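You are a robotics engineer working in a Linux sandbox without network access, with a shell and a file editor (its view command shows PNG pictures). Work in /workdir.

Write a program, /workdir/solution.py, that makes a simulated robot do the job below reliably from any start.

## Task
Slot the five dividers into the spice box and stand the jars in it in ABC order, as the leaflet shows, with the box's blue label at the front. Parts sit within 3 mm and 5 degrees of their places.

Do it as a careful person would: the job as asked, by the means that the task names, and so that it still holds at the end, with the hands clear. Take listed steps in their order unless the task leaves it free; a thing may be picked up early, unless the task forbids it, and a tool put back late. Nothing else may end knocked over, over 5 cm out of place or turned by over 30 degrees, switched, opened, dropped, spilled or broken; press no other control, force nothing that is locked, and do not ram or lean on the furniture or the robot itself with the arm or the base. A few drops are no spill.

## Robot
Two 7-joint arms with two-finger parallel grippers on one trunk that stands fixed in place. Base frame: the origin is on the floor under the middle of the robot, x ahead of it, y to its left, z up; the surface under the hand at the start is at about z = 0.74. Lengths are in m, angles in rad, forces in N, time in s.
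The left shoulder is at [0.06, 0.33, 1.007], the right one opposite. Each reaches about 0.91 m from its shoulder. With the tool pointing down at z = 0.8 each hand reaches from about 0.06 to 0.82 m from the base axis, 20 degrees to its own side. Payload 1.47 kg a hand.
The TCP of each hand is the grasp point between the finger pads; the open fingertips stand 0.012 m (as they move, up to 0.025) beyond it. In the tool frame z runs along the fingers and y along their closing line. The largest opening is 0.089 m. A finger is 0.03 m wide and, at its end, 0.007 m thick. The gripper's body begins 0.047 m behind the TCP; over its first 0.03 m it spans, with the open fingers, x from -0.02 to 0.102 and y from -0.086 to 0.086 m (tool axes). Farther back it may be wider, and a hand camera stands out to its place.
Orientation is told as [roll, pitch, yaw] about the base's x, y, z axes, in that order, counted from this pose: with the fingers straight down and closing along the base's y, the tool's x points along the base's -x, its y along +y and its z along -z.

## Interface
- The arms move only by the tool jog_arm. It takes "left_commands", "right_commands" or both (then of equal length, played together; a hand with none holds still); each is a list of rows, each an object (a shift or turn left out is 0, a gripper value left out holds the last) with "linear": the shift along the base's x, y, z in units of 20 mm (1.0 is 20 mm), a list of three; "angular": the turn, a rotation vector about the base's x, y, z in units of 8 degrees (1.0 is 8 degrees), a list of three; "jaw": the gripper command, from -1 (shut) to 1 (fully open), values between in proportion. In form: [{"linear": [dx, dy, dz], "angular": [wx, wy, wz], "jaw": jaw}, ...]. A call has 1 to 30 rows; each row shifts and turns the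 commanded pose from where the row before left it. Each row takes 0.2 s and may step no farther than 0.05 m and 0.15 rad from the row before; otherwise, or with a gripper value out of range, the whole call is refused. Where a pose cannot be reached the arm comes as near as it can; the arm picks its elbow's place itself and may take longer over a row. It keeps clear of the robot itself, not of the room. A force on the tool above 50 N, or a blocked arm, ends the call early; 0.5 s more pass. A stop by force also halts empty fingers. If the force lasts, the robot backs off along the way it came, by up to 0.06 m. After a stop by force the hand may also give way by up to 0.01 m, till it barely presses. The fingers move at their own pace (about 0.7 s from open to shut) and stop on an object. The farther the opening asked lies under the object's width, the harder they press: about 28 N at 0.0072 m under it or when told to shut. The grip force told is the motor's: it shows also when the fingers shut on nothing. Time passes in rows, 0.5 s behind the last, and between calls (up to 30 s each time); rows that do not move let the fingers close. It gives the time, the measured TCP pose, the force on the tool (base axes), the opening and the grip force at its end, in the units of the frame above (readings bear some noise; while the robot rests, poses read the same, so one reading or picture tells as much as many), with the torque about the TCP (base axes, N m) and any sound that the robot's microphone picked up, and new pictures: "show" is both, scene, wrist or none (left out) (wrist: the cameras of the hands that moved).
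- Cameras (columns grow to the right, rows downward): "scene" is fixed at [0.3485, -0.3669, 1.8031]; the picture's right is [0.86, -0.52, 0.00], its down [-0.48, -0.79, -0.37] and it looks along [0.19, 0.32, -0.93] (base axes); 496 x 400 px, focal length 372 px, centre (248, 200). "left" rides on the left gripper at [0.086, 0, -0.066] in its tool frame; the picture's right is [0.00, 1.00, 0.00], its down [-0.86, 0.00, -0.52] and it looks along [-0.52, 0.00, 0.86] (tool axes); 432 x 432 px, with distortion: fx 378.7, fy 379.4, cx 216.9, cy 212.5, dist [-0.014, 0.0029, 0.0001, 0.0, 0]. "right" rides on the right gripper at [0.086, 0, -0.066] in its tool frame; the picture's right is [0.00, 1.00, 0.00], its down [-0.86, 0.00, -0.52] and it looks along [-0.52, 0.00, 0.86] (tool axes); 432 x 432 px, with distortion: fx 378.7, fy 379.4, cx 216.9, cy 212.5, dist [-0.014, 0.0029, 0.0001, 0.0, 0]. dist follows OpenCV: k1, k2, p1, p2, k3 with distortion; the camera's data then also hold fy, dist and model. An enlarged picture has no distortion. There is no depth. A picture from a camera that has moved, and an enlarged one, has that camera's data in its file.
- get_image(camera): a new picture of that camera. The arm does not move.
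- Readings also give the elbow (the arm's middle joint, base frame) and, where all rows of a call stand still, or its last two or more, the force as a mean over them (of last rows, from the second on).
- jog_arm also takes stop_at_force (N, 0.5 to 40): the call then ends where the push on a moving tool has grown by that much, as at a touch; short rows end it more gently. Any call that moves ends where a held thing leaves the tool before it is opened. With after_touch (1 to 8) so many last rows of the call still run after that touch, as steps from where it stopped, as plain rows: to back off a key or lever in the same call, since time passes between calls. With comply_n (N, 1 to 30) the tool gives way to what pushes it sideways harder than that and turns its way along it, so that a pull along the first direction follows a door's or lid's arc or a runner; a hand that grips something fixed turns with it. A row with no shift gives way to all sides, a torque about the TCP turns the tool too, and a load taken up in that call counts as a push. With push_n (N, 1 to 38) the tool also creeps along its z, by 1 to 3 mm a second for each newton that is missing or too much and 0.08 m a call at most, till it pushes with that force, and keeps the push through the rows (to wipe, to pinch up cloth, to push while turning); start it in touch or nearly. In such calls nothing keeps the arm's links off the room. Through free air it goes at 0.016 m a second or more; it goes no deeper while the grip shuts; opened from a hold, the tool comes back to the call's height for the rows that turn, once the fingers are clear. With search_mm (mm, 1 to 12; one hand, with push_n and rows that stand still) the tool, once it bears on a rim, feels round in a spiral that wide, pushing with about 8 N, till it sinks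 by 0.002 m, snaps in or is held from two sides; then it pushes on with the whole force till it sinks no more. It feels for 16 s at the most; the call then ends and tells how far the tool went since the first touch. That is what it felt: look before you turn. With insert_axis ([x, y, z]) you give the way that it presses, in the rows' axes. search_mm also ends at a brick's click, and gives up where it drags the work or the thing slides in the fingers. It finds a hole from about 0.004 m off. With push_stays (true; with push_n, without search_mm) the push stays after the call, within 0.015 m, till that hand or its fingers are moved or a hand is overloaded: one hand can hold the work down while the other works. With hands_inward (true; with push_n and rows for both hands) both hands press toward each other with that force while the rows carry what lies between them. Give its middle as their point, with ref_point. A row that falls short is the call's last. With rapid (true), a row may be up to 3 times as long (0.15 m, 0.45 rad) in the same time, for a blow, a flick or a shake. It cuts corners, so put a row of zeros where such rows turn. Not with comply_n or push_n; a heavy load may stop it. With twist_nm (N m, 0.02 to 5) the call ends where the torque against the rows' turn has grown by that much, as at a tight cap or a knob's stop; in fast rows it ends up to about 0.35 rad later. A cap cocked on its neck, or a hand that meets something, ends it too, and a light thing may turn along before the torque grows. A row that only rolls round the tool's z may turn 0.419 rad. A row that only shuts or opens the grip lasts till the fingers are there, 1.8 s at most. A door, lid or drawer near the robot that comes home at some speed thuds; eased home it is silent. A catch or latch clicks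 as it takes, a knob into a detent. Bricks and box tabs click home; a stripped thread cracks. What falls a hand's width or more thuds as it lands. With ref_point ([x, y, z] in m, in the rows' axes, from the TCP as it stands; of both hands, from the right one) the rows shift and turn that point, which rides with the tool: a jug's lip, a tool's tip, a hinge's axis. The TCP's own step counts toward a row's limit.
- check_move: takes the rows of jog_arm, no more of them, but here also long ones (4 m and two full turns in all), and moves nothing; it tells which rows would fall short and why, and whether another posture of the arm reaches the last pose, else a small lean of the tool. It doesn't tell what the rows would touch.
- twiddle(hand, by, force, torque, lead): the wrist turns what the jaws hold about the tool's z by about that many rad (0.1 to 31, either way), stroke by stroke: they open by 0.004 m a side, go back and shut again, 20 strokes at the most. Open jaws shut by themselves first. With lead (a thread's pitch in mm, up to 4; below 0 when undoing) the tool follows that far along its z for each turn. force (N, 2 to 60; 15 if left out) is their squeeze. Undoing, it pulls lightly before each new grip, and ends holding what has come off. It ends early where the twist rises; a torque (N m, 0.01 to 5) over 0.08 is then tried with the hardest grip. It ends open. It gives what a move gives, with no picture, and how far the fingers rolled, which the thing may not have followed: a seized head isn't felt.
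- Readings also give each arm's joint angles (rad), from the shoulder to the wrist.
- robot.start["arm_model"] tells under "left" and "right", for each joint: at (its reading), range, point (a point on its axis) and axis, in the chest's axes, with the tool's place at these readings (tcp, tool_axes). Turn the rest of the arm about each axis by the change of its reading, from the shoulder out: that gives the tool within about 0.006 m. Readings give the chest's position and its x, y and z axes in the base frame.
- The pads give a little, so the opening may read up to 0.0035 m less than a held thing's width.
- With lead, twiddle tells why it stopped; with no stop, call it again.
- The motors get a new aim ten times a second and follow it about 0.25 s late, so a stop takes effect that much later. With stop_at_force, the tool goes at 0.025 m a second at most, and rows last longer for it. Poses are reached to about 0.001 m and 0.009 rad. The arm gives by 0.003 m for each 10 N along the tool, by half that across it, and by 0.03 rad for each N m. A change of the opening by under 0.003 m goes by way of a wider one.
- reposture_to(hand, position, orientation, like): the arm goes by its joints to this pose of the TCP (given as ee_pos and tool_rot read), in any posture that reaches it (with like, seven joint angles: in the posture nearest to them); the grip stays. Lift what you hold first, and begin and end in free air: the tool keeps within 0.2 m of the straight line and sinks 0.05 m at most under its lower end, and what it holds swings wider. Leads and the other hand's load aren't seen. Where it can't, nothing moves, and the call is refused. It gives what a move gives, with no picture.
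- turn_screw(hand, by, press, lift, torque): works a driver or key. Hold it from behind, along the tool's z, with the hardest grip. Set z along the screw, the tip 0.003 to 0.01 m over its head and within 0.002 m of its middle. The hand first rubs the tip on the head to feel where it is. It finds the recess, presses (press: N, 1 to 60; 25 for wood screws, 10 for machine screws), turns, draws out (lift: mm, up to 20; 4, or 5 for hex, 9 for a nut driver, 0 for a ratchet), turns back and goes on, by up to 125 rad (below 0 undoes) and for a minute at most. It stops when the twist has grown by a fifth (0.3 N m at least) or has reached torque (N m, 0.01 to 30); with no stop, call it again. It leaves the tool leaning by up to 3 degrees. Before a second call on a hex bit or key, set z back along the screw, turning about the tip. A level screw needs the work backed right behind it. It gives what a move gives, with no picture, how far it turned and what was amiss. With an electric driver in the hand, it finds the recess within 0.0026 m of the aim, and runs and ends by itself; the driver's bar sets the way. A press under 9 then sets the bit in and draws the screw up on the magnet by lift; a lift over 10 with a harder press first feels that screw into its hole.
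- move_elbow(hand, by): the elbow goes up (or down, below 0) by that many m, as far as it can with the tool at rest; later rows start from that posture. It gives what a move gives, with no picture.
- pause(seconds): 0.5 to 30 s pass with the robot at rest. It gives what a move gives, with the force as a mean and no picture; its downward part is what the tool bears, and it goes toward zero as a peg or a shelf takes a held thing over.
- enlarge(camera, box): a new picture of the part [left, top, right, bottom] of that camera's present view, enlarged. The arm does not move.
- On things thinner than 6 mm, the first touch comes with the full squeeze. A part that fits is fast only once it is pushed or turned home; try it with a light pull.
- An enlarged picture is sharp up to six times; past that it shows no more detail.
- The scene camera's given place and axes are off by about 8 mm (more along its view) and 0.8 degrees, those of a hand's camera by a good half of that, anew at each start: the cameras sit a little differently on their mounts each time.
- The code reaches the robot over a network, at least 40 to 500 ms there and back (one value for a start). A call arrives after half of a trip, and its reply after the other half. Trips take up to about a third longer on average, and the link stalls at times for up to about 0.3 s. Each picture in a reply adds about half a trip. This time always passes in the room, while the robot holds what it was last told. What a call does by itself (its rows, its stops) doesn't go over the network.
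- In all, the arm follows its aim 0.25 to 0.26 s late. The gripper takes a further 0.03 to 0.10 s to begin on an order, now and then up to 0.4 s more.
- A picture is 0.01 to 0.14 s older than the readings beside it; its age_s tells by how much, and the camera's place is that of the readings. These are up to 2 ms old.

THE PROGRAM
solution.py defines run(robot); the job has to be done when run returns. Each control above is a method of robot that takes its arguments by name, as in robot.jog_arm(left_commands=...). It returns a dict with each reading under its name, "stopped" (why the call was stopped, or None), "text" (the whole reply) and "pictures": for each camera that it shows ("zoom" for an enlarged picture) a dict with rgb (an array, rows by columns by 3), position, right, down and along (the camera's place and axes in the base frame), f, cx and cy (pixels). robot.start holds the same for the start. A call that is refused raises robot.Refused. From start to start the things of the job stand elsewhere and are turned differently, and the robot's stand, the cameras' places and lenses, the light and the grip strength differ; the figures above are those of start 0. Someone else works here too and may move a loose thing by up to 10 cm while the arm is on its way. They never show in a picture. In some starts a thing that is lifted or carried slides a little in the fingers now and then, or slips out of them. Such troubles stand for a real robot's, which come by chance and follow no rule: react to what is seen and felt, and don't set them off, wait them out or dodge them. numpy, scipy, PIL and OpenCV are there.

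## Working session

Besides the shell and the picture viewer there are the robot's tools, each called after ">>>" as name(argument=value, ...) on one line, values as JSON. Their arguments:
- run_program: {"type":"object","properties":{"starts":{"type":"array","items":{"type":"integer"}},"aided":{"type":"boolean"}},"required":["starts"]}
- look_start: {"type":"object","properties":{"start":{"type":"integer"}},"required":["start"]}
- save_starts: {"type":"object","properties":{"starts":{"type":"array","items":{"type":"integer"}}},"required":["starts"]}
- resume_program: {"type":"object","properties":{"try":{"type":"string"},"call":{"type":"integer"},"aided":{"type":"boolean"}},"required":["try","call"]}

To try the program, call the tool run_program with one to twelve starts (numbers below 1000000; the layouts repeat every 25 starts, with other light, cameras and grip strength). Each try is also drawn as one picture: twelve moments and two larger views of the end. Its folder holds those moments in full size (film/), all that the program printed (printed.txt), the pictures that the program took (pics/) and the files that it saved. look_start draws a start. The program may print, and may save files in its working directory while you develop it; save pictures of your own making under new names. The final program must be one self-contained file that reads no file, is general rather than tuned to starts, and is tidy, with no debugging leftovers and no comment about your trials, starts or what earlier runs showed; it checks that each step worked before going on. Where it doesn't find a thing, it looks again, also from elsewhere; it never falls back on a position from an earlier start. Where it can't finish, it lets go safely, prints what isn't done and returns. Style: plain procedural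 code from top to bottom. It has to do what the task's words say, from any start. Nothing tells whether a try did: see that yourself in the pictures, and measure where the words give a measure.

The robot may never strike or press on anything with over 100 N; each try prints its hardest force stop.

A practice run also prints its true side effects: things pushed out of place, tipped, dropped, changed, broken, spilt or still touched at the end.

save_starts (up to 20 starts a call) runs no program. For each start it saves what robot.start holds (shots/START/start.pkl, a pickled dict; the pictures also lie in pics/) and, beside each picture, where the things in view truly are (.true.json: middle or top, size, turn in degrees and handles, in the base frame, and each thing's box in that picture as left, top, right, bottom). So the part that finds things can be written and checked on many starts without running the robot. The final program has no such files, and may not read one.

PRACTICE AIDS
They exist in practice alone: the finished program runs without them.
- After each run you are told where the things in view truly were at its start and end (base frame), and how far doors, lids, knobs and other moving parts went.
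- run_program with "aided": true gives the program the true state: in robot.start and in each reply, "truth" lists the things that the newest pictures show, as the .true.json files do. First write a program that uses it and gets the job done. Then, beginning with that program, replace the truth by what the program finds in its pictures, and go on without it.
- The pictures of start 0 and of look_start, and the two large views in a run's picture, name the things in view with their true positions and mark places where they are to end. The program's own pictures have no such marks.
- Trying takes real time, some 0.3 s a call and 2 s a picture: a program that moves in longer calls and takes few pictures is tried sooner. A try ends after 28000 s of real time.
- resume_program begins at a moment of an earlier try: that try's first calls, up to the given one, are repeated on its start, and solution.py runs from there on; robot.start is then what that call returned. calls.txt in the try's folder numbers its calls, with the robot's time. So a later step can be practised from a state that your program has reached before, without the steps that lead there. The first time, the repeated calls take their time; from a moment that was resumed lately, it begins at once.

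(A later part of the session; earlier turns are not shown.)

```bash
cd /workdir && cat src/d_pics.py src/e_find.py src/f_lids.py
```

```text
# ---------------------------------------------------------------- pictures

def make_view(hand, picture, opening, held=None):
    """A picture with its camera's data and a mask of the pixels that the fingers and a held block leave clear."""
    axes = np.stack([picture["right"], picture["down"], picture["along"]], 1)
    view = {"hand": hand, "rgb": picture["rgb"].astype(np.float32), "origin": np.array(picture["position"]),
            "axes": Rotation.from_matrix(axes).as_matrix(), "dist": picture.get("dist", (0.0, 0.0)),
            "focal": np.array([picture["f"], picture.get("fy", picture["f"])]),
            "centre": np.array([picture["cx"], picture["cy"]]) - 0.5}
    tool = view["axes"] @ (rotation([0.0, -CAMERA_SLANT, 0.0]) @ rotation(math.pi / 2 * UP)).T
    clear = np.zeros(view["rgb"].shape[:2], np.float32)
    clear[3:-3, 3:-3] = 1
    for low, high in list(hand_blocks(opening)[:10]) + ([] if held is None else [held]):
        corners = view["origin"] + (block_points(low - 0.003, high + 0.003, 1.0) - CAMERA_PLACE) @ tool.T
        cv2.fillConvexPoly(clear, cv2.convexHull(project(view, corners).astype(np.int32)), 0)
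    view["clear"] = clear
    return view


def camera(view, mount=None):
    """The camera's place and axes, corrected by its mount's shift and turn and by the table's true height."""
    mount = state["mount"][view["hand"]] if mount is None else mount
    return view["origin"] + view["axes"] @ mount[:3] + mount[6] * UP, view["axes"] @ rotation(mount[3:6])


def project(view, points, mount=None):
    origin, axes = camera(view, mount)
    seen = (points - origin) @ axes
    flat = seen[..., :2] / np.maximum(seen[..., 2:], 0.01)
    square = np.minimum((flat ** 2).sum(-1, keepdims=True), 1.5)
    return flat * (1 + view["dist"][0] * square + view["dist"][1] * square ** 2) * view["focal"] + view["centre"]


def sample(image, pixels):
    grid = pixels.reshape(-1, pixels.shape[-2], 2).astype(np.float32)
    return cv2.remap(image, grid, None, cv2.INTER_LINEAR).reshape(pixels.shape[:-1] + image.shape[2:])


def grid_points(half, pixel, z):
    """A level grid around the origin: rows along y, columns along x."""
    x, y = (pixel * np.arange(-round(h / pixel), round(h / pixel) + 1) for h in half)
    return np.stack(np.broadcast_arrays(x[None], y[:, None], z), -1)


def colours_at(view, points):
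    """The picture's colours at these points, and whether each is in clear view."""
    pixels = project(view, points)
    return sample(view["rgb"], pixels), sample(view["clear"], pixels) > 0.99


def shade(rgb):
    """A colour as logarithms: red over green, blue over green, and brightness."""
    logs = np.log(rgb + 6.0)
    return np.stack([logs[..., 0] - logs[..., 1], logs[..., 2] - logs[..., 1], np.log(rgb.mean(-1) + 6.0)], -1)


def table_shade(views):
    """The commonest shade in these pictures, which is the table's."""
    shades = np.concatenate([shade(cv2.blur(v["rgb"], (5, 5)))[v["clear"] > 0][::7] for v in views])
    counts, reds, blues = np.histogram2d(shades[:, 0], shades[:, 1], 60, [(-0.6, 0.6), (-0.6, 0.6)])
    red, blue = np.unravel_index(cv2.blur(counts, (3, 3)).argmax(), counts.shape)
    return np.median(shades[np.hypot(shades[:, 0] - reds[red], shades[:, 1] - blues[blue]) < 0.1], 0)


def shades_at(view, points):
    """The shade against the table's at these points, and whether each is in clear view."""
    rgb, seen = colours_at(view, points)
    return shade(rgb) - state["table shade"][view["hand"]], seen


def is_wood(shades):
    return (shades[..., 0] > 0.13) & (shades[..., 1] < np.minimum(shades[..., 0] - 0.27, 0.02))


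def is_bare(shades):
    return np.hypot(shades[..., 0], shades[..., 1]) < 0.085


# ---------------------------------------------------------------- finding the box and the dividers

def table_grid(z):
    return grid_points(MAP_HALF, MAP_PIXEL, z) + MAP_MIDDLE


def wood_map(views, z):
    """1 where all views show wood at this height, -1 where one does not, 0 where none looks."""
    seen_any, other = False, False
    for view in views:
        shades, seen = shades_at(view, table_grid(z))
        seen_any, other = seen_any | seen, other | (seen & ~is_wood(shades))
    return (seen_any - 2.0 * other).astype(np.float32)


def best_match(field, pattern):
    """The pose at which a pattern, a function of its own x and y, fits the map best, and how well (up to 1)."""
    best = (-2.0, None)
    for yaw in np.radians(np.arange(-180, 0, 3)):
        x, y, _ = np.abs(local((0, 0, yaw), grid_points((0.18, 0.18), MAP_PIXEL, 0))).transpose(2, 0, 1)
        kernel = pattern(x, y).astype(np.float32)
        scores = cv2.filter2D(field, -1, kernel / np.abs(kernel).sum(), borderType=cv2.BORDER_CONSTANT)
        if scores.max() > best[0]:
            best = (scores.max(), np.r_[table_grid(0).reshape(-1, 3)[scores.argmax(), :2], yaw])
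    return best


def box_pattern(x, y):
    outside = np.maximum(x - BOX_HALF[0], y - BOX_HALF[1])
    return np.select([outside < -0.014, outside < 0, outside < 0.014], [0.1, 1, -1])


def rack_pattern(x, y):
    body = np.maximum(x - 0.072, y - 0.083)
    stubs = np.maximum(x - DIVIDER_LENGTH["long"] / 2, np.abs(y - RACK_PITCH) - 0.005)
    return np.select([body < 0, stubs < 0, (body < 0.05) & (x > 0.09) | (body < 0.015) & (y > 0.083)], [0.4, 4, -0.7])


def outline(half, z, end_span, side_span, count):
    """Points and outward normals on the ends and sides of a level rectangle, within the spans from its middle."""
    points, normals = [], []
    for sign in (1, -1):
        for t in np.r_[np.linspace(*end_span, count), -np.linspace(*end_span, count)]:
            points.append((sign * half[0], t, z))
            normals.append((sign, 0, 0))
        for t in np.r_[np.linspace(*side_span, count), -np.linspace(*side_span, count)]:
            points.append((t, sign * half[1], z))
            normals.append((0, sign, 0))
    return np.array(points), np.array(normals, float)


def box_outline():
    return outline(BOX_HALF, BOX_RIM, (0.003, 0.088), (0.003, 0.117), 16)


def divider_outline(kind):
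    half = DIVIDER_LENGTH[kind] / 2
    return outline((half, DIVIDER_THICK / 2), RACKED_TOP, (0.0002, 0.0008), (0.078, half - 0.004), 5)


def wood_edges(view, pose, shape, reach):
    """Where the wood ends near each point of an outline whose side face is turned away from the camera.

    Gives the points' indices, the edges' pixels and the outward directions in the picture.
    """
    points, normals = place(pose, shape[0]), place((0, 0, pose[2]), shape[1])
    pixels = project(view, points)
    along = unit(project(view, points + 0.001 * np.cross(normals, UP)) - pixels)
    outward = np.c_[-along[:, 1], along[:, 0]]
    scale = ((project(view, points + 0.001 * normals) - pixels) * outward).sum(1) / 0.001
    outward *= np.sign(scale)[:, None]
    steps = np.arange(-1, 1.001, 1 / 48) * (reach * np.median(np.abs(scale)) + 2.5)
    lines = pixels[:, None] + steps[:, None] * outward[:, None]
    rgb = sum(sample(view["rgb"], lines + k * along[:, None]) for k in (-1, 0, 1)) / 3
    table = state["table shade"][view["hand"]]
    warmth = rgb @ [math.exp(-table[0]), -0.5, -0.5 * math.exp(-table[1])]
    fall = -gaussian_filter1d(warmth, 0.7 / (steps[1] - steps[0]), order=1, mode="nearest")
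    index, peak = np.arange(len(points)), fall.argmax(1)
    weight = np.maximum(fall - 0.5 * fall.max(1, keepdims=True), 0) * (np.abs(steps - steps[peak, None]) < 2)
    edge = (weight * steps).sum(1) / (weight.sum(1) + 1e-9)
    inner, outer = (np.abs(steps - edge[:, None] - side).argmin(1) for side in (-2.5, 2.5))
    good = (((camera(view)[0] - points) * normals).sum(1) < 0.004) & (sample(view["clear"], lines).min(1) > 0.99)
    good &= is_wood(shade(rgb[index, inner]) - table) & (warmth[index, outer] < 0.55 * warmth[index, inner])
    return index[good], (pixels + edge[:, None] * outward)[good], outward[good]


def edge_errors(views, edges, pose, shape, mount=None):
    return np.concatenate([((project(view, place(pose, shape[0][index]), mount) - pixels) * outward).sum(1)
                           for view, (index, pixels, outward) in zip(views, edges)])


def fit_outline(views, pose, shape, reaches_in_turn=(0.008, 0.003, 0.0015)):
    """Move a pose till its outline lies on the wood's edges; None unless both an end and a side bear it out."""
    start = np.array(pose, float)
    for reach in reaches_in_turn:
        edges = [wood_edges(view, pose, shape, reach) for view in views]
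        pose = least_squares(lambda p: np.r_[edge_errors(views, edges, p, shape), (p - start) * (30, 30, 3)],
                             pose, loss="soft_l1", f_scale=0.4, x_scale=0.001).x
    close = np.abs(edge_errors(views, edges, pose, shape)) < 3.0
    normals = np.concatenate([shape[1][index] for index, _, _ in edges])[close]
    return pose if np.abs(normals).sum(0)[:2].min() >= 0.12 * len(shape[0]) and close.mean() > 0.6 else None


def calibrate(hand, views, pose, box_known):
    """Fit how the camera sits on its mount, and the box's pose, to the box's rim in several views.

    Gives the pose and the share of the edges that agree with it.
    """
    shape, start = box_outline(), np.array(pose, float)
    weights = np.r_[np.full(3, 2e4 if box_known else 1.0), np.full(7, 60.0)]
    for reach in (0.014, 0.006, 0.002, 0.0015):
        edges = [wood_edges(view, pose, shape, reach) for view in views]

        def errors(x):
            found = edge_errors(views, edges, x[:3], shape, x[3:10]) + x[10]
            return np.r_[found, (x[:10] - np.r_[start, np.zeros(7)]) * weights, 3 * x[10]]

        fit = least_squares(errors, np.r_[pose, state["mount"][hand], 0.0], loss="soft_l1", f_scale=0.3, x_scale=0.001)
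        pose, state["mount"][hand] = fit.x[:3], fit.x[3:10]
    state['dbg']=fit  #dbg
    return pose, (np.abs(fit.fun[:-11]) < 0.7).sum() / max(len(fit.fun) - 11, 50 * len(views))


# ---------------------------------------------------------------- finding the jars

def word_picture(word):
    """A word in bold capitals, 69 pixels high."""
    letters = []
    for letter in word.upper():
        drawn = cv2.putText(np.zeros((120, 120), np.uint8), letter, (20, 90), cv2.FONT_HERSHEY_SIMPLEX, 2.6, 255, 14)
        left, top, width, height = cv2.boundingRect(drawn)
        before, ink, after = LETTERS[letter]
        glyph = cv2.resize(drawn[top:top + height, left:left + width], (ink, 69))
        letters.append(np.pad(glyph, ((20, 20), (before, after))))
    return np.hstack(letters).astype(np.float32)


def lid_prints():
    """Each jar's name as printed on its lid, at every turn in steps of 6 degrees, for correlating."""
    prints = []
    for name, (_, ink) in JARS.items():
        word = word_picture(name)
        size = np.array(word.shape[::-1])
        word = cv2.GaussianBlur(word if ink > 0 else cv2.erode(word, np.ones((5, 5))), (0, 0), size[0] / 60)
        for yaw in np.radians(np.arange(0, 360, 6)):
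            spots = local((0, 0, yaw), lid_spots(0))[:, :2] * [1, -1] * size[0] / PRINT_WIDTH + size / 2
            marks = ink * sample(word, spots[None])[0]
            prints.append(marks)
    return fine_detail(np.array(prints)).reshape(len(JARS), 60, -1)


def lid_spots(z):
    grid = grid_points((0.02, 0.02), 0.0008, z)
    return grid[np.hypot(grid[..., 0], grid[..., 1]) < 0.0195]


def fine_detail(marks):
    """Brightness over a lid (last axis) without the slow changes that the light makes, scaled to length one."""
    x, y, _ = 50 * lid_spots(0).T
    slow = np.linalg.qr(np.c_[np.ones_like(x), x, y, x * y, x * x, y * y])[0]
    return unit(marks - marks @ slow @ slow.T)


def round_places(view, z):
    """Where the picture shows a lid-sized circle at this height."""
    origin, axes = camera(view)
    distance = (z - origin[2]) / min(axes[2, 2], -0.5)
    grid = grid_points((0.8 * distance,) * 2, 0.001, z) + at_height(origin + 1.25 * distance * axes[:, 2], 0)
    rgb, seen = colours_at(view, grid)
    logs = cv2.GaussianBlur(np.log(rgb + 12.0), (0, 0), 0.8)
    shades = np.dstack([logs[..., 1], 2 * (logs[..., 0] - logs[..., 1]), 2 * (logs[..., 2] - logs[..., 1])])
    slope = ((np.gradient(shades, axis=1) + 1j * np.gradient(shades, axis=0)) ** 2).sum(2)
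    slope *= cv2.erode(seen.astype(np.uint8), np.ones((5, 5))) / (np.abs(slope) + 0.0006)
    x, y, _ = grid_points((0.025, 0.025), 0.001, 0).transpose(2, 0, 1)
    ring = np.exp(-((np.hypot(x, y) - LID_RADIUS) / 0.001) ** 2 + 2j * np.arctan2(y, x))
    ring /= np.abs(ring).sum()
    score = cv2.filter2D(slope.real, -1, ring.real) + cv2.filter2D(slope.imag, -1, ring.imag)
    return grid[(score > 0.42) & (score == cv2.dilate(score, np.ones((13, 13))))]


def centre_lid(view, centre):
    """Move a lid's middle till its circle lies on the edge that stands against the background."""
    normals = np.array([toward(angle) for angle in np.radians(np.arange(0, 360, 6))])
    for reach in (0.003, 0.0015):
        steps = np.linspace(-reach, reach, 25)
        rgb, seen = colours_at(view, centre + (LID_RADIUS + steps)[:, None] * normals[:, None])
        change = np.linalg.norm(gaussian_filter1d(rgb, 0.0004 / (steps[1] - steps[0]), 1, 1, mode="nearest"), axis=2)
        weight = np.maximum(change - 0.7 * change.max(1, keepdims=True), 1e-9)
        edge = (weight * steps).sum(1) / weight.sum(1)
        good = seen.all(1) & (normals @ (camera(view)[0] - centre) < JAR_RADIUS)
        shift = least_squares(lambda s: np.r_[normals[good, :2] @ s - edge[good], 0.1 * s], [0.0, 0.0],
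                              loss="cauchy", f_scale=0.0003, x_scale=0.001).x
        centre = centre + at_height(shift, 0)
    return centre


def read_lid(view, centre):
    """How well a lid fits each jar by its print and its colour, and the yaw that each reading gives."""
    shifts = grid_points((0.001, 0.001), 0.0005, 0).reshape(-1, 1, 3)
    blur = 0.0005 * view["focal"][0] / np.linalg.norm(centre - view["origin"])
    softened = cv2.GaussianBlur(view["rgb"], (0, 0), math.sqrt(max(blur ** 2 - 0.5, 0.01)))
    rgb, seen = colours_at(dict(view, rgb=softened), lid_spots(0) + centre + shifts)
    if seen.mean() < 0.97:
        return np.full(len(JARS), -1.0), np.zeros(len(JARS))
    match = (state["prints"] @ fine_detail(rgb.mean(2)).T).max(2)
    jars, turn = np.arange(len(JARS)), match.argmax(1)
    before, peak, after = (match[jars, (turn + k) % 60] for k in (-1, 0, 1))
    yaws = np.radians(6 * (turn + 0.5 * (after - before) / (2 * peak - before - after + 1e-9)))
    colour = np.median(shade(rgb), (0, 1)) - state["table shade"][view["hand"]]
    wanted = np.array([lid_shade for lid_shade, _ in JARS.values()])
    glare = np.clip((wanted[:, :2] @ colour[:2]) / (wanted[:, :2] ** 2).sum(1), 0.4, 1.3)
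    misfit = np.c_[colour[:2] - glare[:, None] * wanted[:, :2], 0.2 * (colour[2] - wanted[:, 2])]
    state['dbg']=(peak,colour,peak-match[jars,(turn+30)%60])  #dbg
    return peak - np.clip(0.7 * np.linalg.norm(misfit, axis=1) - 0.05, 0, 0.35), yaws


def lids_in(view, z):
    """The lids that a picture shows at this height, as (name, pose, fit)."""
    found = {}
    for centre in round_places(view, z):
        centre = centre_lid(view, centre)
        fits, yaws = read_lid(view, centre)
        best = fits.argmax()
        name = list(JARS)[best]
        if fits[best] > max(LID_FIT, found.get(name, (0, 0))[1]):
            found[name] = (np.r_[centre[:2], wrap(yaws[best])], fits[best])
    return found
```

```bash
cd /workdir && cat src/g_room.py src/h_look.py
```

```text
# ---------------------------------------------------------------- room for the hand

def prism(pose, half, top, radius=0.0):
    """An upright obstacle with a rectangular footprint, grown by a radius."""
    return [*pose, *half, radius, top]


def box_prisms(box):
    walls = [prism(box, BOX_HALF, BOX_FLOOR)]
    for sign in (1, -1):
        x, y = sign * (BOX_HALF - BOX_WALL / 2)
        walls.append(prism(combine(box, (x, 0, 0)), (BOX_WALL / 2, BOX_HALF[1]), BOX_RIM))
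        walls.append(prism(combine(box, (0, y, 0)), (BOX_HALF[0], BOX_WALL / 2), BOX_RIM))
    return walls


def rack_prisms():
    rails = [prism(combine(state["rack"], (x, 0, 0)), (0.008, 0.092), TABLE + 0.03) for x in (-0.06, 0.06)]
    return rails + [prism(state["rack"], (0.068, 0.092), TABLE + 0.008)]


def divider_prism(kind, pose):
    return prism(pose, (DIVIDER_LENGTH[kind] / 2, DIVIDER_THICK / 2), BOX_RIM if in_box(pose) else RACKED_TOP)


def cell(name):
    line, column = divmod(list(JARS).index(name), 4)
    return combine(state["box"], ((column - 1.5) * PITCH, (1 - line) * PITCH, 0.0))


def in_box(point, margin=0.0):
    return (np.abs(local(state["box"], at_height(point, 0))[:2]) < BOX_HALF + margin).all()


def lid_height(pose):
    return (BOX_FLOOR if in_box(pose) else TABLE) + JAR_HEIGHT


def jar_prism(pose):
    return prism(pose, (0.0, 0.0), lid_height(pose), JAR_RADIUS)


def obstacles(without=None):
    """All that stands on the table, but for the jar of that name or the racked divider of that number."""
    found = box_prisms(state["box"]) + rack_prisms()
    found += [divider_prism(kind, combine(state["box"], spot)) for kind, spot in state["fitted"]]
    found += [divider_prism(RACK_ORDER[key], pose) for key, pose in state["racked"].items() if key != without]
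    return found + [jar_prism(pose) for key, pose in state["jars"].items() if key != without]


def gaps(points, prisms):
    """The distance of each point (rows) from each prism (columns), roughly; below zero inside."""
    x, y, yaw, half_x, half_y, radius, top = np.array(prisms).T
    flat = (points[:, :1] - x + 1j * (points[:, 1:2] - y)) * np.exp(-1j * yaw)
    along, across = np.abs(flat.real) - half_x, np.abs(flat.imag) - half_y
    beside = np.hypot(np.maximum(along, 0), np.maximum(across, 0)) + np.minimum(np.maximum(along, across), 0)
    return np.maximum(beside - radius, points[:, 2:] - top)


def on_map(field, points):
    index = np.rint((points[..., :2] - MAP_MIDDLE[:2] + MAP_HALF) / MAP_PIXEL).astype(int)
    return field[np.clip(index[..., 1], 0, field.shape[0] - 1), np.clip(index[..., 0], 0, field.shape[1] - 1)]


@functools.lru_cache(maxsize=None)
def hand_points(opening):
    blocks = hand_blocks(opening)
    return np.concatenate([block_points(*block, 0.005 if k in (0, 5) else 0.012) for k, block in enumerate(blocks)])


def room(tool, opening, prisms):
    """The hand's least distance from these obstacles, the table and the leaflet."""
    points = tool[0] + hand_points(opening) @ tool[1].T
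    over_leaflet = 0.5 * (points[:, 2] - on_map(state["heights"], points)).min()
    low = points[points[:, 2] < 0.85]
    return min(over_leaflet, gaps(low, prisms).min()) if len(low) else over_leaflet


def map_table(views):
    """Note where the table's top is, and how high the leaflet stands, which leans back from its foot."""
    grid = table_grid(TABLE)
    bare, seen_any = False, False
    for view in views:
        shades, seen = shades_at(dict(view, rgb=cv2.blur(view["rgb"], (3, 3))), grid)
        bare, seen_any = bare | (seen & is_bare(shades)), seen_any | seen
    bare = binary_opening(bare, np.ones((5, 5)))
    known = gaps(grid.reshape(-1, 3) + UP * -1, obstacles()).min(1).reshape(bare.shape) < 0.03
    unknown = binary_opening(seen_any & ~bare & ~known, np.ones((12, 6)))
    behind_table = (np.cumsum(bare, axis=1) > 25) & (grid[..., 0] > 0.6)
    rise = 2.1 * MAP_PIXEL * np.cumsum(np.maximum.accumulate(unknown & behind_table, axis=1), axis=1)
    state["heights"] = TABLE + np.minimum(cv2.dilate(rise, np.ones((11, 3))), 0.28)
    state["surface"] = binary_closing(bare | known, np.ones((9, 9))) & (state["heights"] == TABLE)


def free_spots(name, keep_clear=()):
    """Places on the table where a jar could wait, with room all round."""
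    spots = table_grid(TABLE)[::5, ::5].reshape(-1, 3)
    spots = spots[on_map(binary_erosion(state["surface"], np.ones((41, 41))), spots)]
    return spots[gaps(spots - UP, obstacles(name) + list(keep_clear)).min(1) > JAR_RADIUS + 0.035]


# ---------------------------------------------------------------- looking

def look(hand, held=None):
    """A new view of this hand's camera; held is a block of the tool frame that hides a part of it."""
    picture = state["robot"].get_image(camera=hand)["pictures"][hand]
    view = make_view(hand, picture, reading(hand, "gripper_width"), held)
    keep(hand, picture, held)  #dbg
    return view


def view_pose(hand, target, distance, wrist=0.0, slant=(0.0, 0.0)):
    """A tool pose whose camera looks at the target with this slant, or as near to that as the arm can."""
    out = bearing(hand, target)
    for change in sorted(np.arange(-0.5, 0.9, 0.05), key=abs):
        for twist in (0.0, 0.5, -0.5, 1.0, -1.0):
            lean = np.array(slant) + change * toward(out)[:2]
            axes = tool_axes(out + wrist + twist, lean) @ rotation([0.0, CAMERA_SLANT, 0.0])
            tool = target - distance * tool_axes(0, lean)[:, 2] - axes @ CAMERA_PLACE, axes
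            if tool[0][2] > TRAVEL_HEIGHT and reaches(hand, *tool) and wrist_bend(hand, *tool) > 0.3:
                if room(tool, FULL_OPENING, [FAR_AWAY]) > 0.012:
                    return tool
    return None


def look_at(hand, target, distance, wrist=0.0, slant=(0.0, 0.0)):
    """Look at a target with the empty hand; gives a list with the view, which is empty if the arm can't."""
    goal = view_pose(hand, np.array(target, float), distance, wrist, slant)
    if goal is None:
        return []
    use(hand)
    travel(hand, goal, opening=FULL_OPENING)
    return [look(hand)]


def nearer_hand(point):
    return "left" if point[1] > 0 else "right"


def look_over(hand, spots):
    return [view for x, y in spots for view in look_at(hand, (x, y, TABLE), 0.56)]


def spot_box(views):
    score, pose = best_match(wood_map(views, BOX_RIM - 0.007), box_pattern)
    note('spot box', round(score, 2), pose.round(3))  #dbg
    return pose if score > 0.55 else None


def calibrate_hand(hand, views, box_known):
    """Calibrate a hand's camera on the box, which is looked at from several sides."""
    for distance in (0.32, 0.38, 0.44):
        middle = at_height(state["box"], BOX_RIM)
        for wrist, slant in ((-2.0, 0.45), (0.0, 0.0), (2.0, 0.45)):
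            views = views + look_at(hand, middle, distance, wrist, -slant * toward(bearing(hand, middle) + wrist)[:2])
        box, agreeing = calibrate(hand, views, state["box"], box_known)
        note('calibrated', hand, round(agreeing, 2), box.round(4), (1000 * state["mount"][hand]).round(1))  #dbg
        if agreeing > 0.6:
            state["box"] = box
            return views
        state["mount"][hand], box_known = np.zeros(7), False
        views = look_at(hand, middle, 0.56)
        box = spot_box(views)
        state["box"] = state["box"] if box is None else box
    raise RuntimeError(f"the {hand} camera could not be calibrated on the box")


def label_share(views, side):
    """How much of the label's place on a long wall (side: 1 or -1 along the box's y) is not wood; None if unseen."""
    grid = grid_points((0.052, 0.009), 0.003, 0)
    points = place(state["box"], np.dstack([grid[..., 0], grid[..., 2] + side * BOX_HALF[1], grid[..., 1] + 0.77]))
    normal = side * toward(state["box"][2] + math.pi / 2)
    shares = []
    for view in views:
        shades, seen = shades_at(view, points)
        if seen.mean() > 0.6 and unit(view["origin"] - points[3, 17]) @ normal > 0.22:
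            shares.append(1 - is_wood(shades)[seen].mean())
    return min(shares, default=None)


def find_label(views):
    """Turn the box's frame so that its y runs from the label's wall to the back."""
    for side in (-1, 1):
        normal = side * toward(state["box"][2] + math.pi / 2)
        wall = at_height(state["box"], 0.77) + BOX_HALF[1] * normal
        if label_share(views, side) is None:
            hand = nearer_hand(wall + 0.2 * normal)
            facing = wrap(angle_of(normal) - bearing(hand, wall))
            views = views + look_at(hand, wall, 0.33, np.clip(facing, -2.0, 2.0), -0.45 * normal[:2])
    front, back = (0.5 if share is None else share for share in (label_share(views, -1), label_share(views, 1)))
    note('label', front, back)  #dbg
    if abs(front - back) < 0.25:
        raise RuntimeError("the box's label was not found")
    if back > front:
        state["box"] = combine(state["box"], (0, 0, math.pi))


def measure_box(hand):
    """Look at the box from above and note its pose; if it has been moved, search for it. Gives the views."""
    guess = state["box"]
    for wrist in (0.0, 1.3, -1.3):
        views = look_at(hand, at_height(guess, BOX_RIM), 0.32, wrist)
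        pose = fit_outline(views, guess, box_outline()) if views else None
        if pose is not None:
            note('box', hand, (1000 * (pose - state["box"])).round(1))  #dbg
            state["box"] = pose
            return views
        pose = spot_box(look_at(hand, at_height(guess, BOX_RIM), 0.52, wrist))
        if pose is not None:
            guess = np.r_[pose[:2], guess[2] + wrap(2 * (pose[2] - guess[2])) / 2]
    raise RuntimeError("the box was not found")


def find_rack(views):
    """Note the rack's pose, and the dividers as standing in it."""
    for wrist in (0.0, 1.3, -1.3):
        field = wood_map(views, RACKED_TOP - 0.01)
        field[(np.abs(local(state["box"], table_grid(0))[..., :2]) < BOX_HALF + 0.012).all(-1)] = -1
        score, rack = best_match(field, rack_pattern)
        note('rack', round(score, 2), rack.round(3))  #dbg
        if score > 0.45:
            state["rack"] = rack
            state["racked"] = {k: combine(rack, (0, (k - 2) * RACK_PITCH, 0)) for k in range(len(RACK_ORDER))}
            return
        views = look_at(nearer_hand(rack), at_height(rack, TABLE), 0.5, wrist)
    raise RuntimeError("the dividers were not found")


def note_jars(views):
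    """Note the jars that these views show standing on the table; gives their names."""
    best = {}
    for view in views:
        for name, (pose, fit) in lids_in(view, TABLE + JAR_HEIGHT).items():
            if fit > best.get(name, 0) and not in_box(pose):
                best[name], state["jars"][name] = fit, pose
    return set(best)


def survey():
    """Find the box, the dividers, the jars and the free table, and calibrate both hand cameras."""
    views = {}
    for hand, spots in SURVEY_SPOTS.items():
        views[hand] = look_over(hand, spots)
        state["table shade"][hand] = table_shade(views[hand])
    state["box"] = spot_box(views["left"] + views["right"])
    if state["box"] is None:
        state["box"] = spot_box(look_over("left", [(0.6, 0.1)]) + look_over("right", [(0.6, -0.1), (0.6, -0.3)]))
    if state["box"] is None:
        raise RuntimeError("the box was not found")
    close = calibrate_hand("right", views["right"], False) + calibrate_hand("left", views["left"], True)
    find_label(close)
    find_rack(views["right"] + views["left"])
    note_jars(close)
    for x, y in ((0.55, 0.25), (0.78, 0.15), (0.78, 0.4), (0.5, 0.45), (0.45, 0.05)):
        if len(state["jars"]) < len(JARS):
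            note_jars(look_at("left", (x, y, TABLE), 0.42, 0.8))
    note('jars', {k: v.round(3).tolist() for k, v in state["jars"].items()})  #dbg
    map_table(close + views["right"] + views["left"])
```

```bash
cd /workdir && cat src/i_jars.py src/j_box.py src/k_div.py src/z_run.py src/dbg.py
```

```text
# ---------------------------------------------------------------- handling jars

def holds(hand, width):
    return width - 0.0037 < reading(hand, "gripper_width") < width + 0.004 and not state["reply"]["stopped"]


def grasp_as_made(hand, pose):
    """The tool's present pose in the frame of a thing that the fingers have just centred between them."""
    point, axes = tool_pose(hand)
    across = unit(axes[:, 1] * [1, 1, 0])
    middle = at_height(pose, 0) + across * (across @ (point - at_height(pose, 0)))
    return local((*middle[:2], pose[2]), point), rotation(-pose[2] * UP) @ axes


def withdraw(hand, opening):
    """Open the fingers and lift the hand clear."""
    set_opening(hand, opening)
    point, axes = tool_pose(hand)
    state["aim"][hand] = point, axes
    move(hand, [(at_height(point, max(point[2] + 0.02, TRAVEL_HEIGHT)), axes)], 0.08, rest=1)


def jar_grasps(tilt):
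    """Tool poses on a jar that stands on the table, in its own frame, all round at this tilt."""
    turns = [tool_axes(heading, tilt * toward(heading)[:2]) for heading in np.radians(np.arange(0, 360, 15))]
    return [((TABLE + JAR_HEIGHT - 0.015) * UP - 0.012 * axes[:, 2], axes) for axes in turns]


def on_jar(pose, grasp):
    return on_thing(pose, grasp, lid_height(pose) - TABLE - JAR_HEIGHT)


def before_jar(tool):
    """Where the hand looks at a jar before it closes in."""
    return shifted(tool, 0.05 * (1 + tool[1][2, 2]) * UP - 0.05 * tool[1][:, 2])


def carried(tool, grasp):
    """The tool over this pose, high enough for its jar to pass over the others."""
    return at_height(tool[0], grasp[0][2] + JAR_HEIGHT + 0.02), tool[1]


def jar_ease(hand, pose, grasp, prisms):
    """How well the hand can hold a jar at this pose: its room, a little less for a strained arm; below 0 if not."""
    tool = on_jar(pose, grasp)
    if not all(reaches(hand, *t, FULL_STRETCH) for t in (tool, before_jar(tool), carried(tool, grasp))):
        return -1.0
    strain = max(np.linalg.norm(wrist_span(hand, *carried(tool, grasp))) - 0.6, 0.0)
    free = min(room(tool, JAR_OPENING, prisms), room(before_jar(tool), JAR_OPENING, prisms), 0.01)
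    return free - 0.0015 if free < 0.002 else free * (1 - 12 * strain - 0.05 * abs(wrist_angle(hand, *tool))) + 0.001


def plan_into_cell(name):
    """The hand and the upright grasp that take a jar straight to its cell, or None."""
    prisms, best = obstacles(name), (0.001, None)
    for hand in SHOULDER:
        for grasp in jar_grasps(0.0):
            at_cell = jar_ease(hand, cell(name), grasp, prisms)
            if at_cell > best[0]:
                at_jar = jar_ease(hand, state["jars"][name], grasp, prisms)
                if min(at_cell, at_jar) > 0.001:
                    best = max(best, (min(at_cell, at_jar), (hand, grasp, cell(name))), key=lambda b: b[0])
    return best[1]


def plan_aside(name, keep_clear=()):
    """The hand, the grasp and the free spot for bringing a jar within the left hand's easy reach, or None."""
    pose, prisms = state["jars"][name], obstacles(name)
    spots = free_spots(name, keep_clear)
    spots = spots[np.abs(np.linalg.norm(spots[:, :2] - SHOULDER["left"][:2], axis=1) - 0.53) < 0.11]
    spots = spots[np.argsort(np.linalg.norm(spots[:, :2] - pose[:2], axis=1))]
    for tilt in np.radians([0, 15, 30, 45, 58]):
        options = [(jar_ease(hand, pose, grasp, prisms), hand, grasp) for hand in SHOULDER for grasp in jar_grasps(tilt)]
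        for ease, hand, grasp in sorted(options, key=lambda option: -option[0])[:4]:
            for spot in spots[:400:3] if ease > 0.002 else []:
                for turn in (0.0, 0.5, -0.5, 1.0, -1.0, 1.5, -1.5):
                    goal = np.r_[spot[:2], wrap(pose[2] + turn)]
                    if jar_ease(hand, goal, grasp, prisms) > 0.005:
                        return hand, grasp, goal
    return None


def find_jar(name):
    """Look for a jar around where it was last seen, then all over the table."""
    last = state["jars"].get(name, np.array([0.6, 0.25, 0.0]))
    for x, y in [last[:2], last[:2]] + SURVEY_SPOTS["left"] + SURVEY_SPOTS["right"]:
        hand = "left" if y > -0.12 else "right"
        if name in note_jars(look_at(hand, (x, y, TABLE + 0.04), 0.38)):
            return
    raise RuntimeError(f"the {name} jar was not found")


def take_jar(hand, name, grasp):
    """Look at a jar from close by, grip it and lift it; gives the grasp as made, or None if it isn't in the hand."""
    pose = state["jars"][name]
    use(hand)
    travel(hand, before_jar(on_jar(pose, grasp)), opening=JAR_OPENING)
    seen = lids_in(look(hand), lid_height(pose))
    note('take', name, hand, pose.round(3), np.degrees(heading_and_lean(on_jar(pose, grasp)[1])[0]).round(), np.degrees(np.linalg.norm(heading_and_lean(grasp[1])[1])).round(), {k: round(float(v[1]), 2) for k, v in seen.items()}, name in seen and (1000 * (seen[name][0] - pose)).round(1))  #dbg
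    if name not in seen or np.linalg.norm(seen[name][0][:2] - pose[:2]) > 0.005:
        return None
    state["jars"][name] = seen[name][0]
    if abs(wrap(seen[name][0][2] - pose[2])) > 0.12:
        return None
    pose = seen[name][0]
    tool = on_jar(pose, grasp)
    if move(hand, [tool], 0.05, stop_at_force=5.0) or settle(hand, tool, 0.0015, 2):
        withdraw(hand, JAR_OPENING)
        return None
    set_opening(hand, 0.0)
    if holds(hand, 2 * JAR_RADIUS):
        made = grasp_as_made(hand, pose)
        made = shifted(made, (TABLE + JAR_HEIGHT - lid_height(pose)) * UP)
        move(hand, [carried(tool, grasp)], 0.08, rest=1)
        if holds(hand, 2 * JAR_RADIUS):
            return made
    note('lost', name, reading(hand, 'gripper_width'))  #dbg
    withdraw(hand, JAR_OPENING)
    return None


def set_jar_down(hand, name, grasp, goal):
    """Carry the held jar to a pose and stand it there; gives whether the hand let go of it there."""
    tool = on_jar(goal, grasp)
    above = carried(tool, grasp)
    stopped = travel(hand, above, above[0][2], 0.15) or settle(hand, above, 0.0015, 2)
    if not stopped:
        near = shifted(tool, 0.008 * UP)
        stopped = move(hand, [near], 0.05, stop_at_force=3.0)
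        if not stopped and not settle(hand, near, 0.0008, 3):
            stopped = move(hand, [shifted(tool, -0.005 * UP)], 0.015, stop_at_force=2.5)
    point = tool_pose(hand)[0]
    note('set', name, (1000 * (point - tool[0])).round(1), reading(hand, 'wrist_force'), reading(hand, 'gripper_width'))  #dbg
    state["jars"][name] = goal if np.linalg.norm(point - tool[0]) < 0.02 else np.r_[point[:2], goal[2]]
    set_opening(hand, JAR_OPENING)
    move(hand, [before_jar(tool)], 0.06, rest=1)
    seen = lids_in(look(hand), lid_height(goal))
    if name in seen:
        state["jars"][name] = seen[name][0]
        note('stood', name, round(seen[name][1], 2), (1000 * local(goal, at_height(seen[name][0], 0))[:2]).round(1), np.degrees(wrap(seen[name][0][2] - goal[2])).round(1))  #dbg
    return name in seen


def shift_jar(name, plan):
    hand, grasp, goal = plan
    made = take_jar(hand, name, grasp)
    if made is None or not set_jar_down(hand, name, made, goal):
        find_jar(name)


def set_aside(name, keep_clear=()):
    """Bring a jar to a free spot; if its neighbours are in the hand's way, bring the nearest of them instead."""
    others = [other for other, pose in state["jars"].items() if not in_box(pose) or other == name]
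    for other in sorted(others, key=lambda o: np.linalg.norm(state["jars"][o][:2] - state["jars"][name][:2]))[:4]:
        plan = plan_aside(other, list(keep_clear) + [prism(state["jars"][name], (0, 0), 1.0, 0.08)] * (other != name))
        if plan is not None:
            note('aside', other, plan[0], plan[2].round(3))  #dbg
            return shift_jar(other, plan)
    raise RuntimeError(f"the {name} jar is out of reach")


def in_place(name, within=0.0018):
    error = state["jars"][name] - cell(name)
    return np.linalg.norm(error[:2]) < within and abs(wrap(error[2])) < 28 * within


def stand_jar(name):
    """Stand a jar in its cell, with its label to the front."""
    if name not in state["jars"]:
        find_jar(name)
    for attempt in range(10):
        if in_place(name, 0.0018 if attempt < 5 else 0.0026):
            return
        plan = plan_into_cell(name)
        if plan is None:
            set_aside(name)
        else:
            shift_jar(name, plan)
    raise RuntimeError(f"the {name} jar could not be stood in its cell")


# ---------------------------------------------------------------- bringing the box to the front

def box_is_handy(box, limit):
    """Whether the left hand reaches all cells, and the right hand all grooves, with the box at this pose."""
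    corners = place(box, [(x * 1.5 * PITCH, y * PITCH, 0.92) for x in (-1, 1) for y in (-1, 1)])
    return all(reaches(hand, point, tool_axes(bearing(hand, point)), limit) for hand in SHOULDER for point in corners)


def box_way(start, goal, turning):
    """Poses for sliding the box, which turns within that part of the way (from, to)."""
    turn, poses = wrap(goal[2] - start[2]), []
    marks = [(0.0, 0.0), (turning[0], 0.0), (turning[1], 1.0), (1.0, 1.0)]
    ends = [np.r_[start[:2] + slid * (goal[:2] - start[:2]), start[2] + turned * turn] for slid, turned in marks]
    for a, b in zip(ends, ends[1:]):
        steps = math.ceil(max(np.linalg.norm(b[:2] - a[:2]) / 0.012, abs(b[2] - a[2]) / 0.07))
        poses += [a + (b - a) * (k + 1) / steps for k in range(steps)]
    return [np.array(start)] + poses


def swept(way):
    return [prism(pose, BOX_HALF, 1.0) for pose in way]


def jars_in_way(way):
    middles = np.array([at_height(pose, 0) for pose in state["jars"].values()])
    distance = gaps(middles, swept(way)) - JAR_RADIUS
    return [name for name, gap in zip(state["jars"], distance) if gap.min() < min(0.012, gap[0] - 0.002)]


def way_is_open(way):
    """Whether the box keeps on the table and off the leaflet and the dividers' rack."""
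    rim = np.concatenate([place(pose, box_outline()[0][::5] * [1.06, 1.06, 0]) for pose in way[2:]])
    stubs = [(x, y, 0) for x in np.linspace(-0.088, 0.088, 9) for y in (-0.092, 0.092)]
    stubs += [(x * (0.118 if abs(k) == 1 else 0.09), k * RACK_PITCH, 0) for x in (-1, 1) for k in range(-2, 3)]
    distance = gaps(place(state["rack"], stubs), swept(way)).min(0)
    return on_map(state["surface"], rim).all() and distance.min() > min(0.012, distance[0] - 0.002) and distance[-1] > 0.025


def plan_wall_grasp(way):
    """The hand and the grasp on a wall that can follow the box along this way, or None."""
    prisms = [jar_prism(pose) for name, pose in state["jars"].items() if name not in jars_in_way(way)] + [FAR_AWAY]
    best = (FULL_STRETCH, None)
    for hand in SHOULDER:
        for side, flip in itertools.product(np.arange(4) * math.pi / 2, (-1, 1)):
            wall = toward(side) * np.r_[BOX_HALF - BOX_WALL / 2, 0]
            grasp = at_height(wall, BOX_RIM + 0.003), tool_axes(side + flip * math.pi / 2)
            tools = [on_thing(pose, grasp) for pose in way] + [on_thing(way[k], grasp, 0.1) for k in (0, -1)]
            strain = max(np.linalg.norm(wrist_span(hand, *tool)) for tool in tools)
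            if strain < best[0] and all(reaches(hand, *tool, FULL_STRETCH) for tool in tools):
                if all(room(tool, DIVIDER_OPENING, prisms) > 0.005 for tool in tools[:len(way):3] + tools[-3:]):
                    best = (strain, (hand, grasp))
    return best[1]


def plan_slide():
    """The way for the box to a handy place that has the fewest jars in it, with the hand and the grasp."""
    start, options = state["box"], []
    for x, y in itertools.product(np.arange(0.41, 0.6, 0.015), np.arange(-0.14, 0.14, 0.015)):
        goal = np.array([x, y, BOX_FRONT_YAW])
        if box_is_handy(goal, EASY_STRETCH):
            for turning in ((0, 1), (0, 0), (0.5, 0.5), (0.5, 1), (1, 1)):
                way = box_way(start, goal, turning)
                options.append((len(jars_in_way(way)) + 3 * np.linalg.norm(goal[:2] - start[:2]) + 0.002 * len(way), way))
    for _, way in sorted(options, key=lambda option: option[0]):
        hold = plan_wall_grasp(way) if way_is_open(way) else None
        if hold is not None:
            return way, *hold
    raise RuntimeError("there is no room to bring the box to the front")


def slide_box(way, hand, grasp):
    """Take the box by a wall and slide it along the way."""
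    use(hand)
    tool = on_thing(way[0], grasp)
    travel(hand, shifted(tool, 0.05 * UP), opening=DIVIDER_OPENING)
    if not move(hand, [tool], 0.05, stop_at_force=5.0):
        set_opening(hand, 0.0)
        if holds(hand, BOX_WALL):
            if not move(hand, [on_thing(pose, grasp, 0.0015) for pose in way] + [on_thing(way[-1], grasp)], rest=1):
                state["box"] = way[-1]
    withdraw(hand, DIVIDER_OPENING)
    measure_box(hand)


def bring_box_to_front():
    """Slide the box to where the hands reach into it, with its label toward the robot."""
    for _ in range(14):
        if box_is_handy(state["box"], EASY_STRETCH + 0.008) and abs(wrap(state["box"][2] - BOX_FRONT_YAW)) < 0.07:
            return
        way, hand, grasp = plan_slide()
        in_way = jars_in_way(way)
        note('slide', way[0].round(3), way[-1].round(3), len(way), hand, grasp[0].round(3), in_way)  #dbg
        if in_way:
            set_aside(in_way[0], swept(way))
        else:
            slide_box(way, hand, grasp)
    raise RuntimeError("the box could not be brought to the front")


# ---------------------------------------------------------------- handling dividers

def plan_divider(key, groove):
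    """The hand, the grasp and the groove's pose, either way round, for a divider in the rack; None if there's none."""
    prisms, options = obstacles(key), []
    for hand, pitch, heading, flip in itertools.product(SHOULDER, (0.0, 0.25, 0.45, -0.25), (0, math.pi), (0, math.pi)):
        axes = tool_axes(heading, pitch * toward(heading)[:2])
        grasp = (RACKED_TOP - 0.008) * UP - 0.012 * axes[:, 2], axes
        goal = combine(groove, (0, 0, flip))
        tools = [on_thing(state["racked"][key], grasp), on_thing(goal, grasp, SEAT_RISE)]
        tools += [on_thing(pose, grasp, DIVIDER_LIFT) for pose in (state["racked"][key], goal)]
        if all(reaches(hand, *tool, FULL_STRETCH) for tool in tools):
            if min(room(tool, DIVIDER_OPENING, prisms) for tool in tools[:2]) > 0.002:
                strain = max(max(np.linalg.norm(wrist_span(hand, *tool)) for tool in tools) - 0.61, 0.0)
                twist = sum(abs(wrist_angle(hand, *tool)) for tool in tools[:2])
                options.append((abs(pitch) + 6 * strain + 0.01 * twist + 0.1 * (hand == "left"), hand, grasp, goal))
    return min(options, key=lambda option: option[0])[1:] if options else None


def measure_divider(key):
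    """Look at a divider in the rack from above and note its pose; gives whether it stands there."""
    guess = state["racked"][key]
    facing = wrap(2 * (guess[2] - bearing("right", guess))) / 2
    for wrist in (facing, 0.0):
        views = look_at("right", at_height(guess, RACKED_TOP), 0.27, wrist)
        pose = fit_outline(views, guess, divider_outline(RACK_ORDER[key])) if views else None
        if pose is not None:
            note('divider', key, pose.round(4), (1000 * (pose - guess)).round(1))  #dbg
            state["racked"][key] = pose
            return True
    return False


def take_divider(hand, key, grasp):
    """Grip a divider in the rack and lift it out; gives the grasp as made, or None if it isn't in the hand."""
    pose = state["racked"][key]
    tool = on_thing(pose, grasp)
    use(hand)
    travel(hand, shifted(tool, 0.05 * UP), opening=DIVIDER_OPENING)
    if not (move(hand, [tool], 0.05, stop_at_force=5.0) or settle(hand, tool, 0.001, 3)):
        set_opening(hand, 0.0)
        note('gripped', reading(hand, 'gripper_width'), reading(hand, 'wrist_force'), reading(hand, 'ft_torque'))  #dbg
        if holds(hand, DIVIDER_THICK):
            point, axes = grasp_as_made(hand, pose)
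            pitch = turn_between(grasp[1], axes)[1]
            look(hand)  #dbg
            move(hand, [shifted(tool, DIVIDER_LIFT * UP)], 0.06, rest=1)
            if holds(hand, DIVIDER_THICK):
                return point, rotation([0.0, pitch, 0.0]) @ grasp[1]
    withdraw(hand, DIVIDER_OPENING)
    return None


def lower_divider(hand, grasp, goal):
    """Lower the held divider into its grooves, feeling for them; gives whether it went in."""
    entry = BOX_RIM - BOX_FLOOR
    for along, across in DIVIDER_TRIES:
        tool = on_thing(combine(goal, (along, across, 0.0)), grasp, SEAT_RISE)
        above = shifted(tool, (entry + 0.006) * UP)
        if move(hand, [above], 0.06, rest=1) or settle(hand, above, 0.0005, 5):
            return False
        move(hand, [shifted(tool, -0.003 * UP)], 0.02, stop_at_force=3.0)
        height = tool_pose(hand)[0][2] - tool[0][2]
        note('lowered', along, across, (1000 * local(goal, tool_pose(hand)[0]) - 1000 * grasp[0]).round(1), np.degrees(turn_between(tool[1], tool_pose(hand)[1])).round(2), reading(hand, 'wrist_force'), reading(hand, 'ft_torque'))  #dbg
        if reading(hand, "gripper_width") < 0.0013:
            return False
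        if height < 0.008:
            return True
    return False


def press_divider(hand, kind, goal):
    """Press a divider home near both its ends with the shut fingers; gives whether its top lies at its height."""
    heights = []
    heading = goal[2] + math.pi * (abs(wrap(goal[2] - heading_and_lean(tool_pose(hand)[1])[0])) > math.pi / 2)
    for end in (1, -1):
        top = place(goal, (end * (DIVIDER_LENGTH[kind] / 2 - 0.027), 0.0, BOX_RIM + fingertip(0.0)))
        travel(hand, (top + 0.018 * UP, tool_axes(heading)), 0.845, opening=0.0)
        move(hand, [(top - 0.005 * UP, tool_axes(heading))], 0.02, stop_at_force=8.0)
        heights.append(tool_pose(hand)[0][2] - top[2])
    note('pressed', (1000 * np.array(heights)).round(1))  #dbg
    return max(np.abs(heights)) < 0.0025


def fit_divider(kind, spot):
    """Take a divider of this kind from the rack and slot it into its grooves."""
    for _ in range(5):
        measure_box("right")
        key = min((k for k in state["racked"] if RACK_ORDER[k] == kind),
                  key=lambda k: np.linalg.norm(state["racked"][k][:2] - SHOULDER["right"][:2]))
        if not measure_divider(key):
            raise RuntimeError(f"a {kind} divider was not found")
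        plan = plan_divider(key, combine(state["box"], spot))
        if plan is None:
            raise RuntimeError(f"a {kind} divider is out of reach")
        hand, grasp, goal = plan
        made = take_divider(hand, key, grasp)
        if made is None:
            continue
        above = on_thing(goal, made, DIVIDER_LIFT)
        travel(hand, above, above[0][2], 0.15)
        look(hand)  #dbg
        if not lower_divider(hand, made, goal):
            raise RuntimeError(f"a {kind} divider did not go in")
        withdraw(hand, DIVIDER_OPENING)
        del state["racked"][key]
        state["fitted"].append((kind, spot))
        press_divider(hand, kind, goal)
        return
    raise RuntimeError(f"a {kind} divider could not be fitted")


# ---------------------------------------------------------------- the job

def run(robot):
    state.clear()
    state.update(robot=robot, reply=robot.start, prints=lid_prints(), jars={}, racked={}, fitted=[])
    state["aim"] = {hand: tool_pose(hand) for hand in SHOULDER}
    state["first joints"] = {hand: list(reading(hand, "joint angles")) for hand in SHOULDER}
    state["mount"] = {hand: np.zeros(7) for hand in SHOULDER}
    state["table shade"] = {}
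    state["heights"] = np.full(table_grid(0).shape[:2], TABLE)
    try:
        survey()
        bring_box_to_front()
        for kind, spot in GROOVES:
            fit_divider(kind, spot)
        measure_box("left")
        for name in JARS:
            stand_jar(name)
        measure_box("left")
    except (RuntimeError, robot.Refused) as why:
        print("Not done:", why)
        note("Not done:", why)  #dbg
    for hand in SHOULDER:
        park(hand)
import pickle
import time as _time
LOG = {'views': [], 'calls': []}
def note(*a):
    line = f"[{state['reply']['time_s']:.0f} c{len(LOG['calls'])} v{len(LOG['views'])}] " + ' '.join(str(x) for x in a)
    open('notes.txt', 'a').write(line + '\n')
def keep(hand, p, held):
    p = dict(p); p.update(hand=hand, held=held, opening=reading(hand, 'gripper_width'), tool=tool_pose(hand), q=reading(hand, 'joint angles'), time=state['reply']['time_s'], tag=sys._getframe(2).f_code.co_name + '<' + sys._getframe(3).f_code.co_name, snap=snapshot())
    LOG['views'].append(p)
def snapshot():
    import copy
    return copy.deepcopy({k: v for k, v in state.items() if k not in ('robot', 'reply', 'prints', 'heights', 'surface')})
class Proxy:
    def __init__(s, r): s.r = r; s.Refused = r.Refused; s.start = r.start
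    def __getattr__(s, n):
        def f(**k):
            out = getattr(s.r, n)(**k)
            LOG['calls'].append((n, k, {a: b for a, b in out.items() if a != 'pictures'}))
            if out.get('stopped') and 'as much as was asked' not in out['stopped']: note('  STOP', n, out['stopped'][:110])
            return out
        return f
import sys
_run = run
def run(robot):
    np.set_printoptions(suppress=True, linewidth=200)
    t0 = _time.time()
    try:
        _run(Proxy(robot))
    finally:
        LOG['state'] = {k: v for k, v in state.items() if k not in ('robot', 'reply', 'prints')}
        pickle.dump(LOG, open('log.pkl', 'wb'))
        note('real time', round(_time.time() - t0))
```

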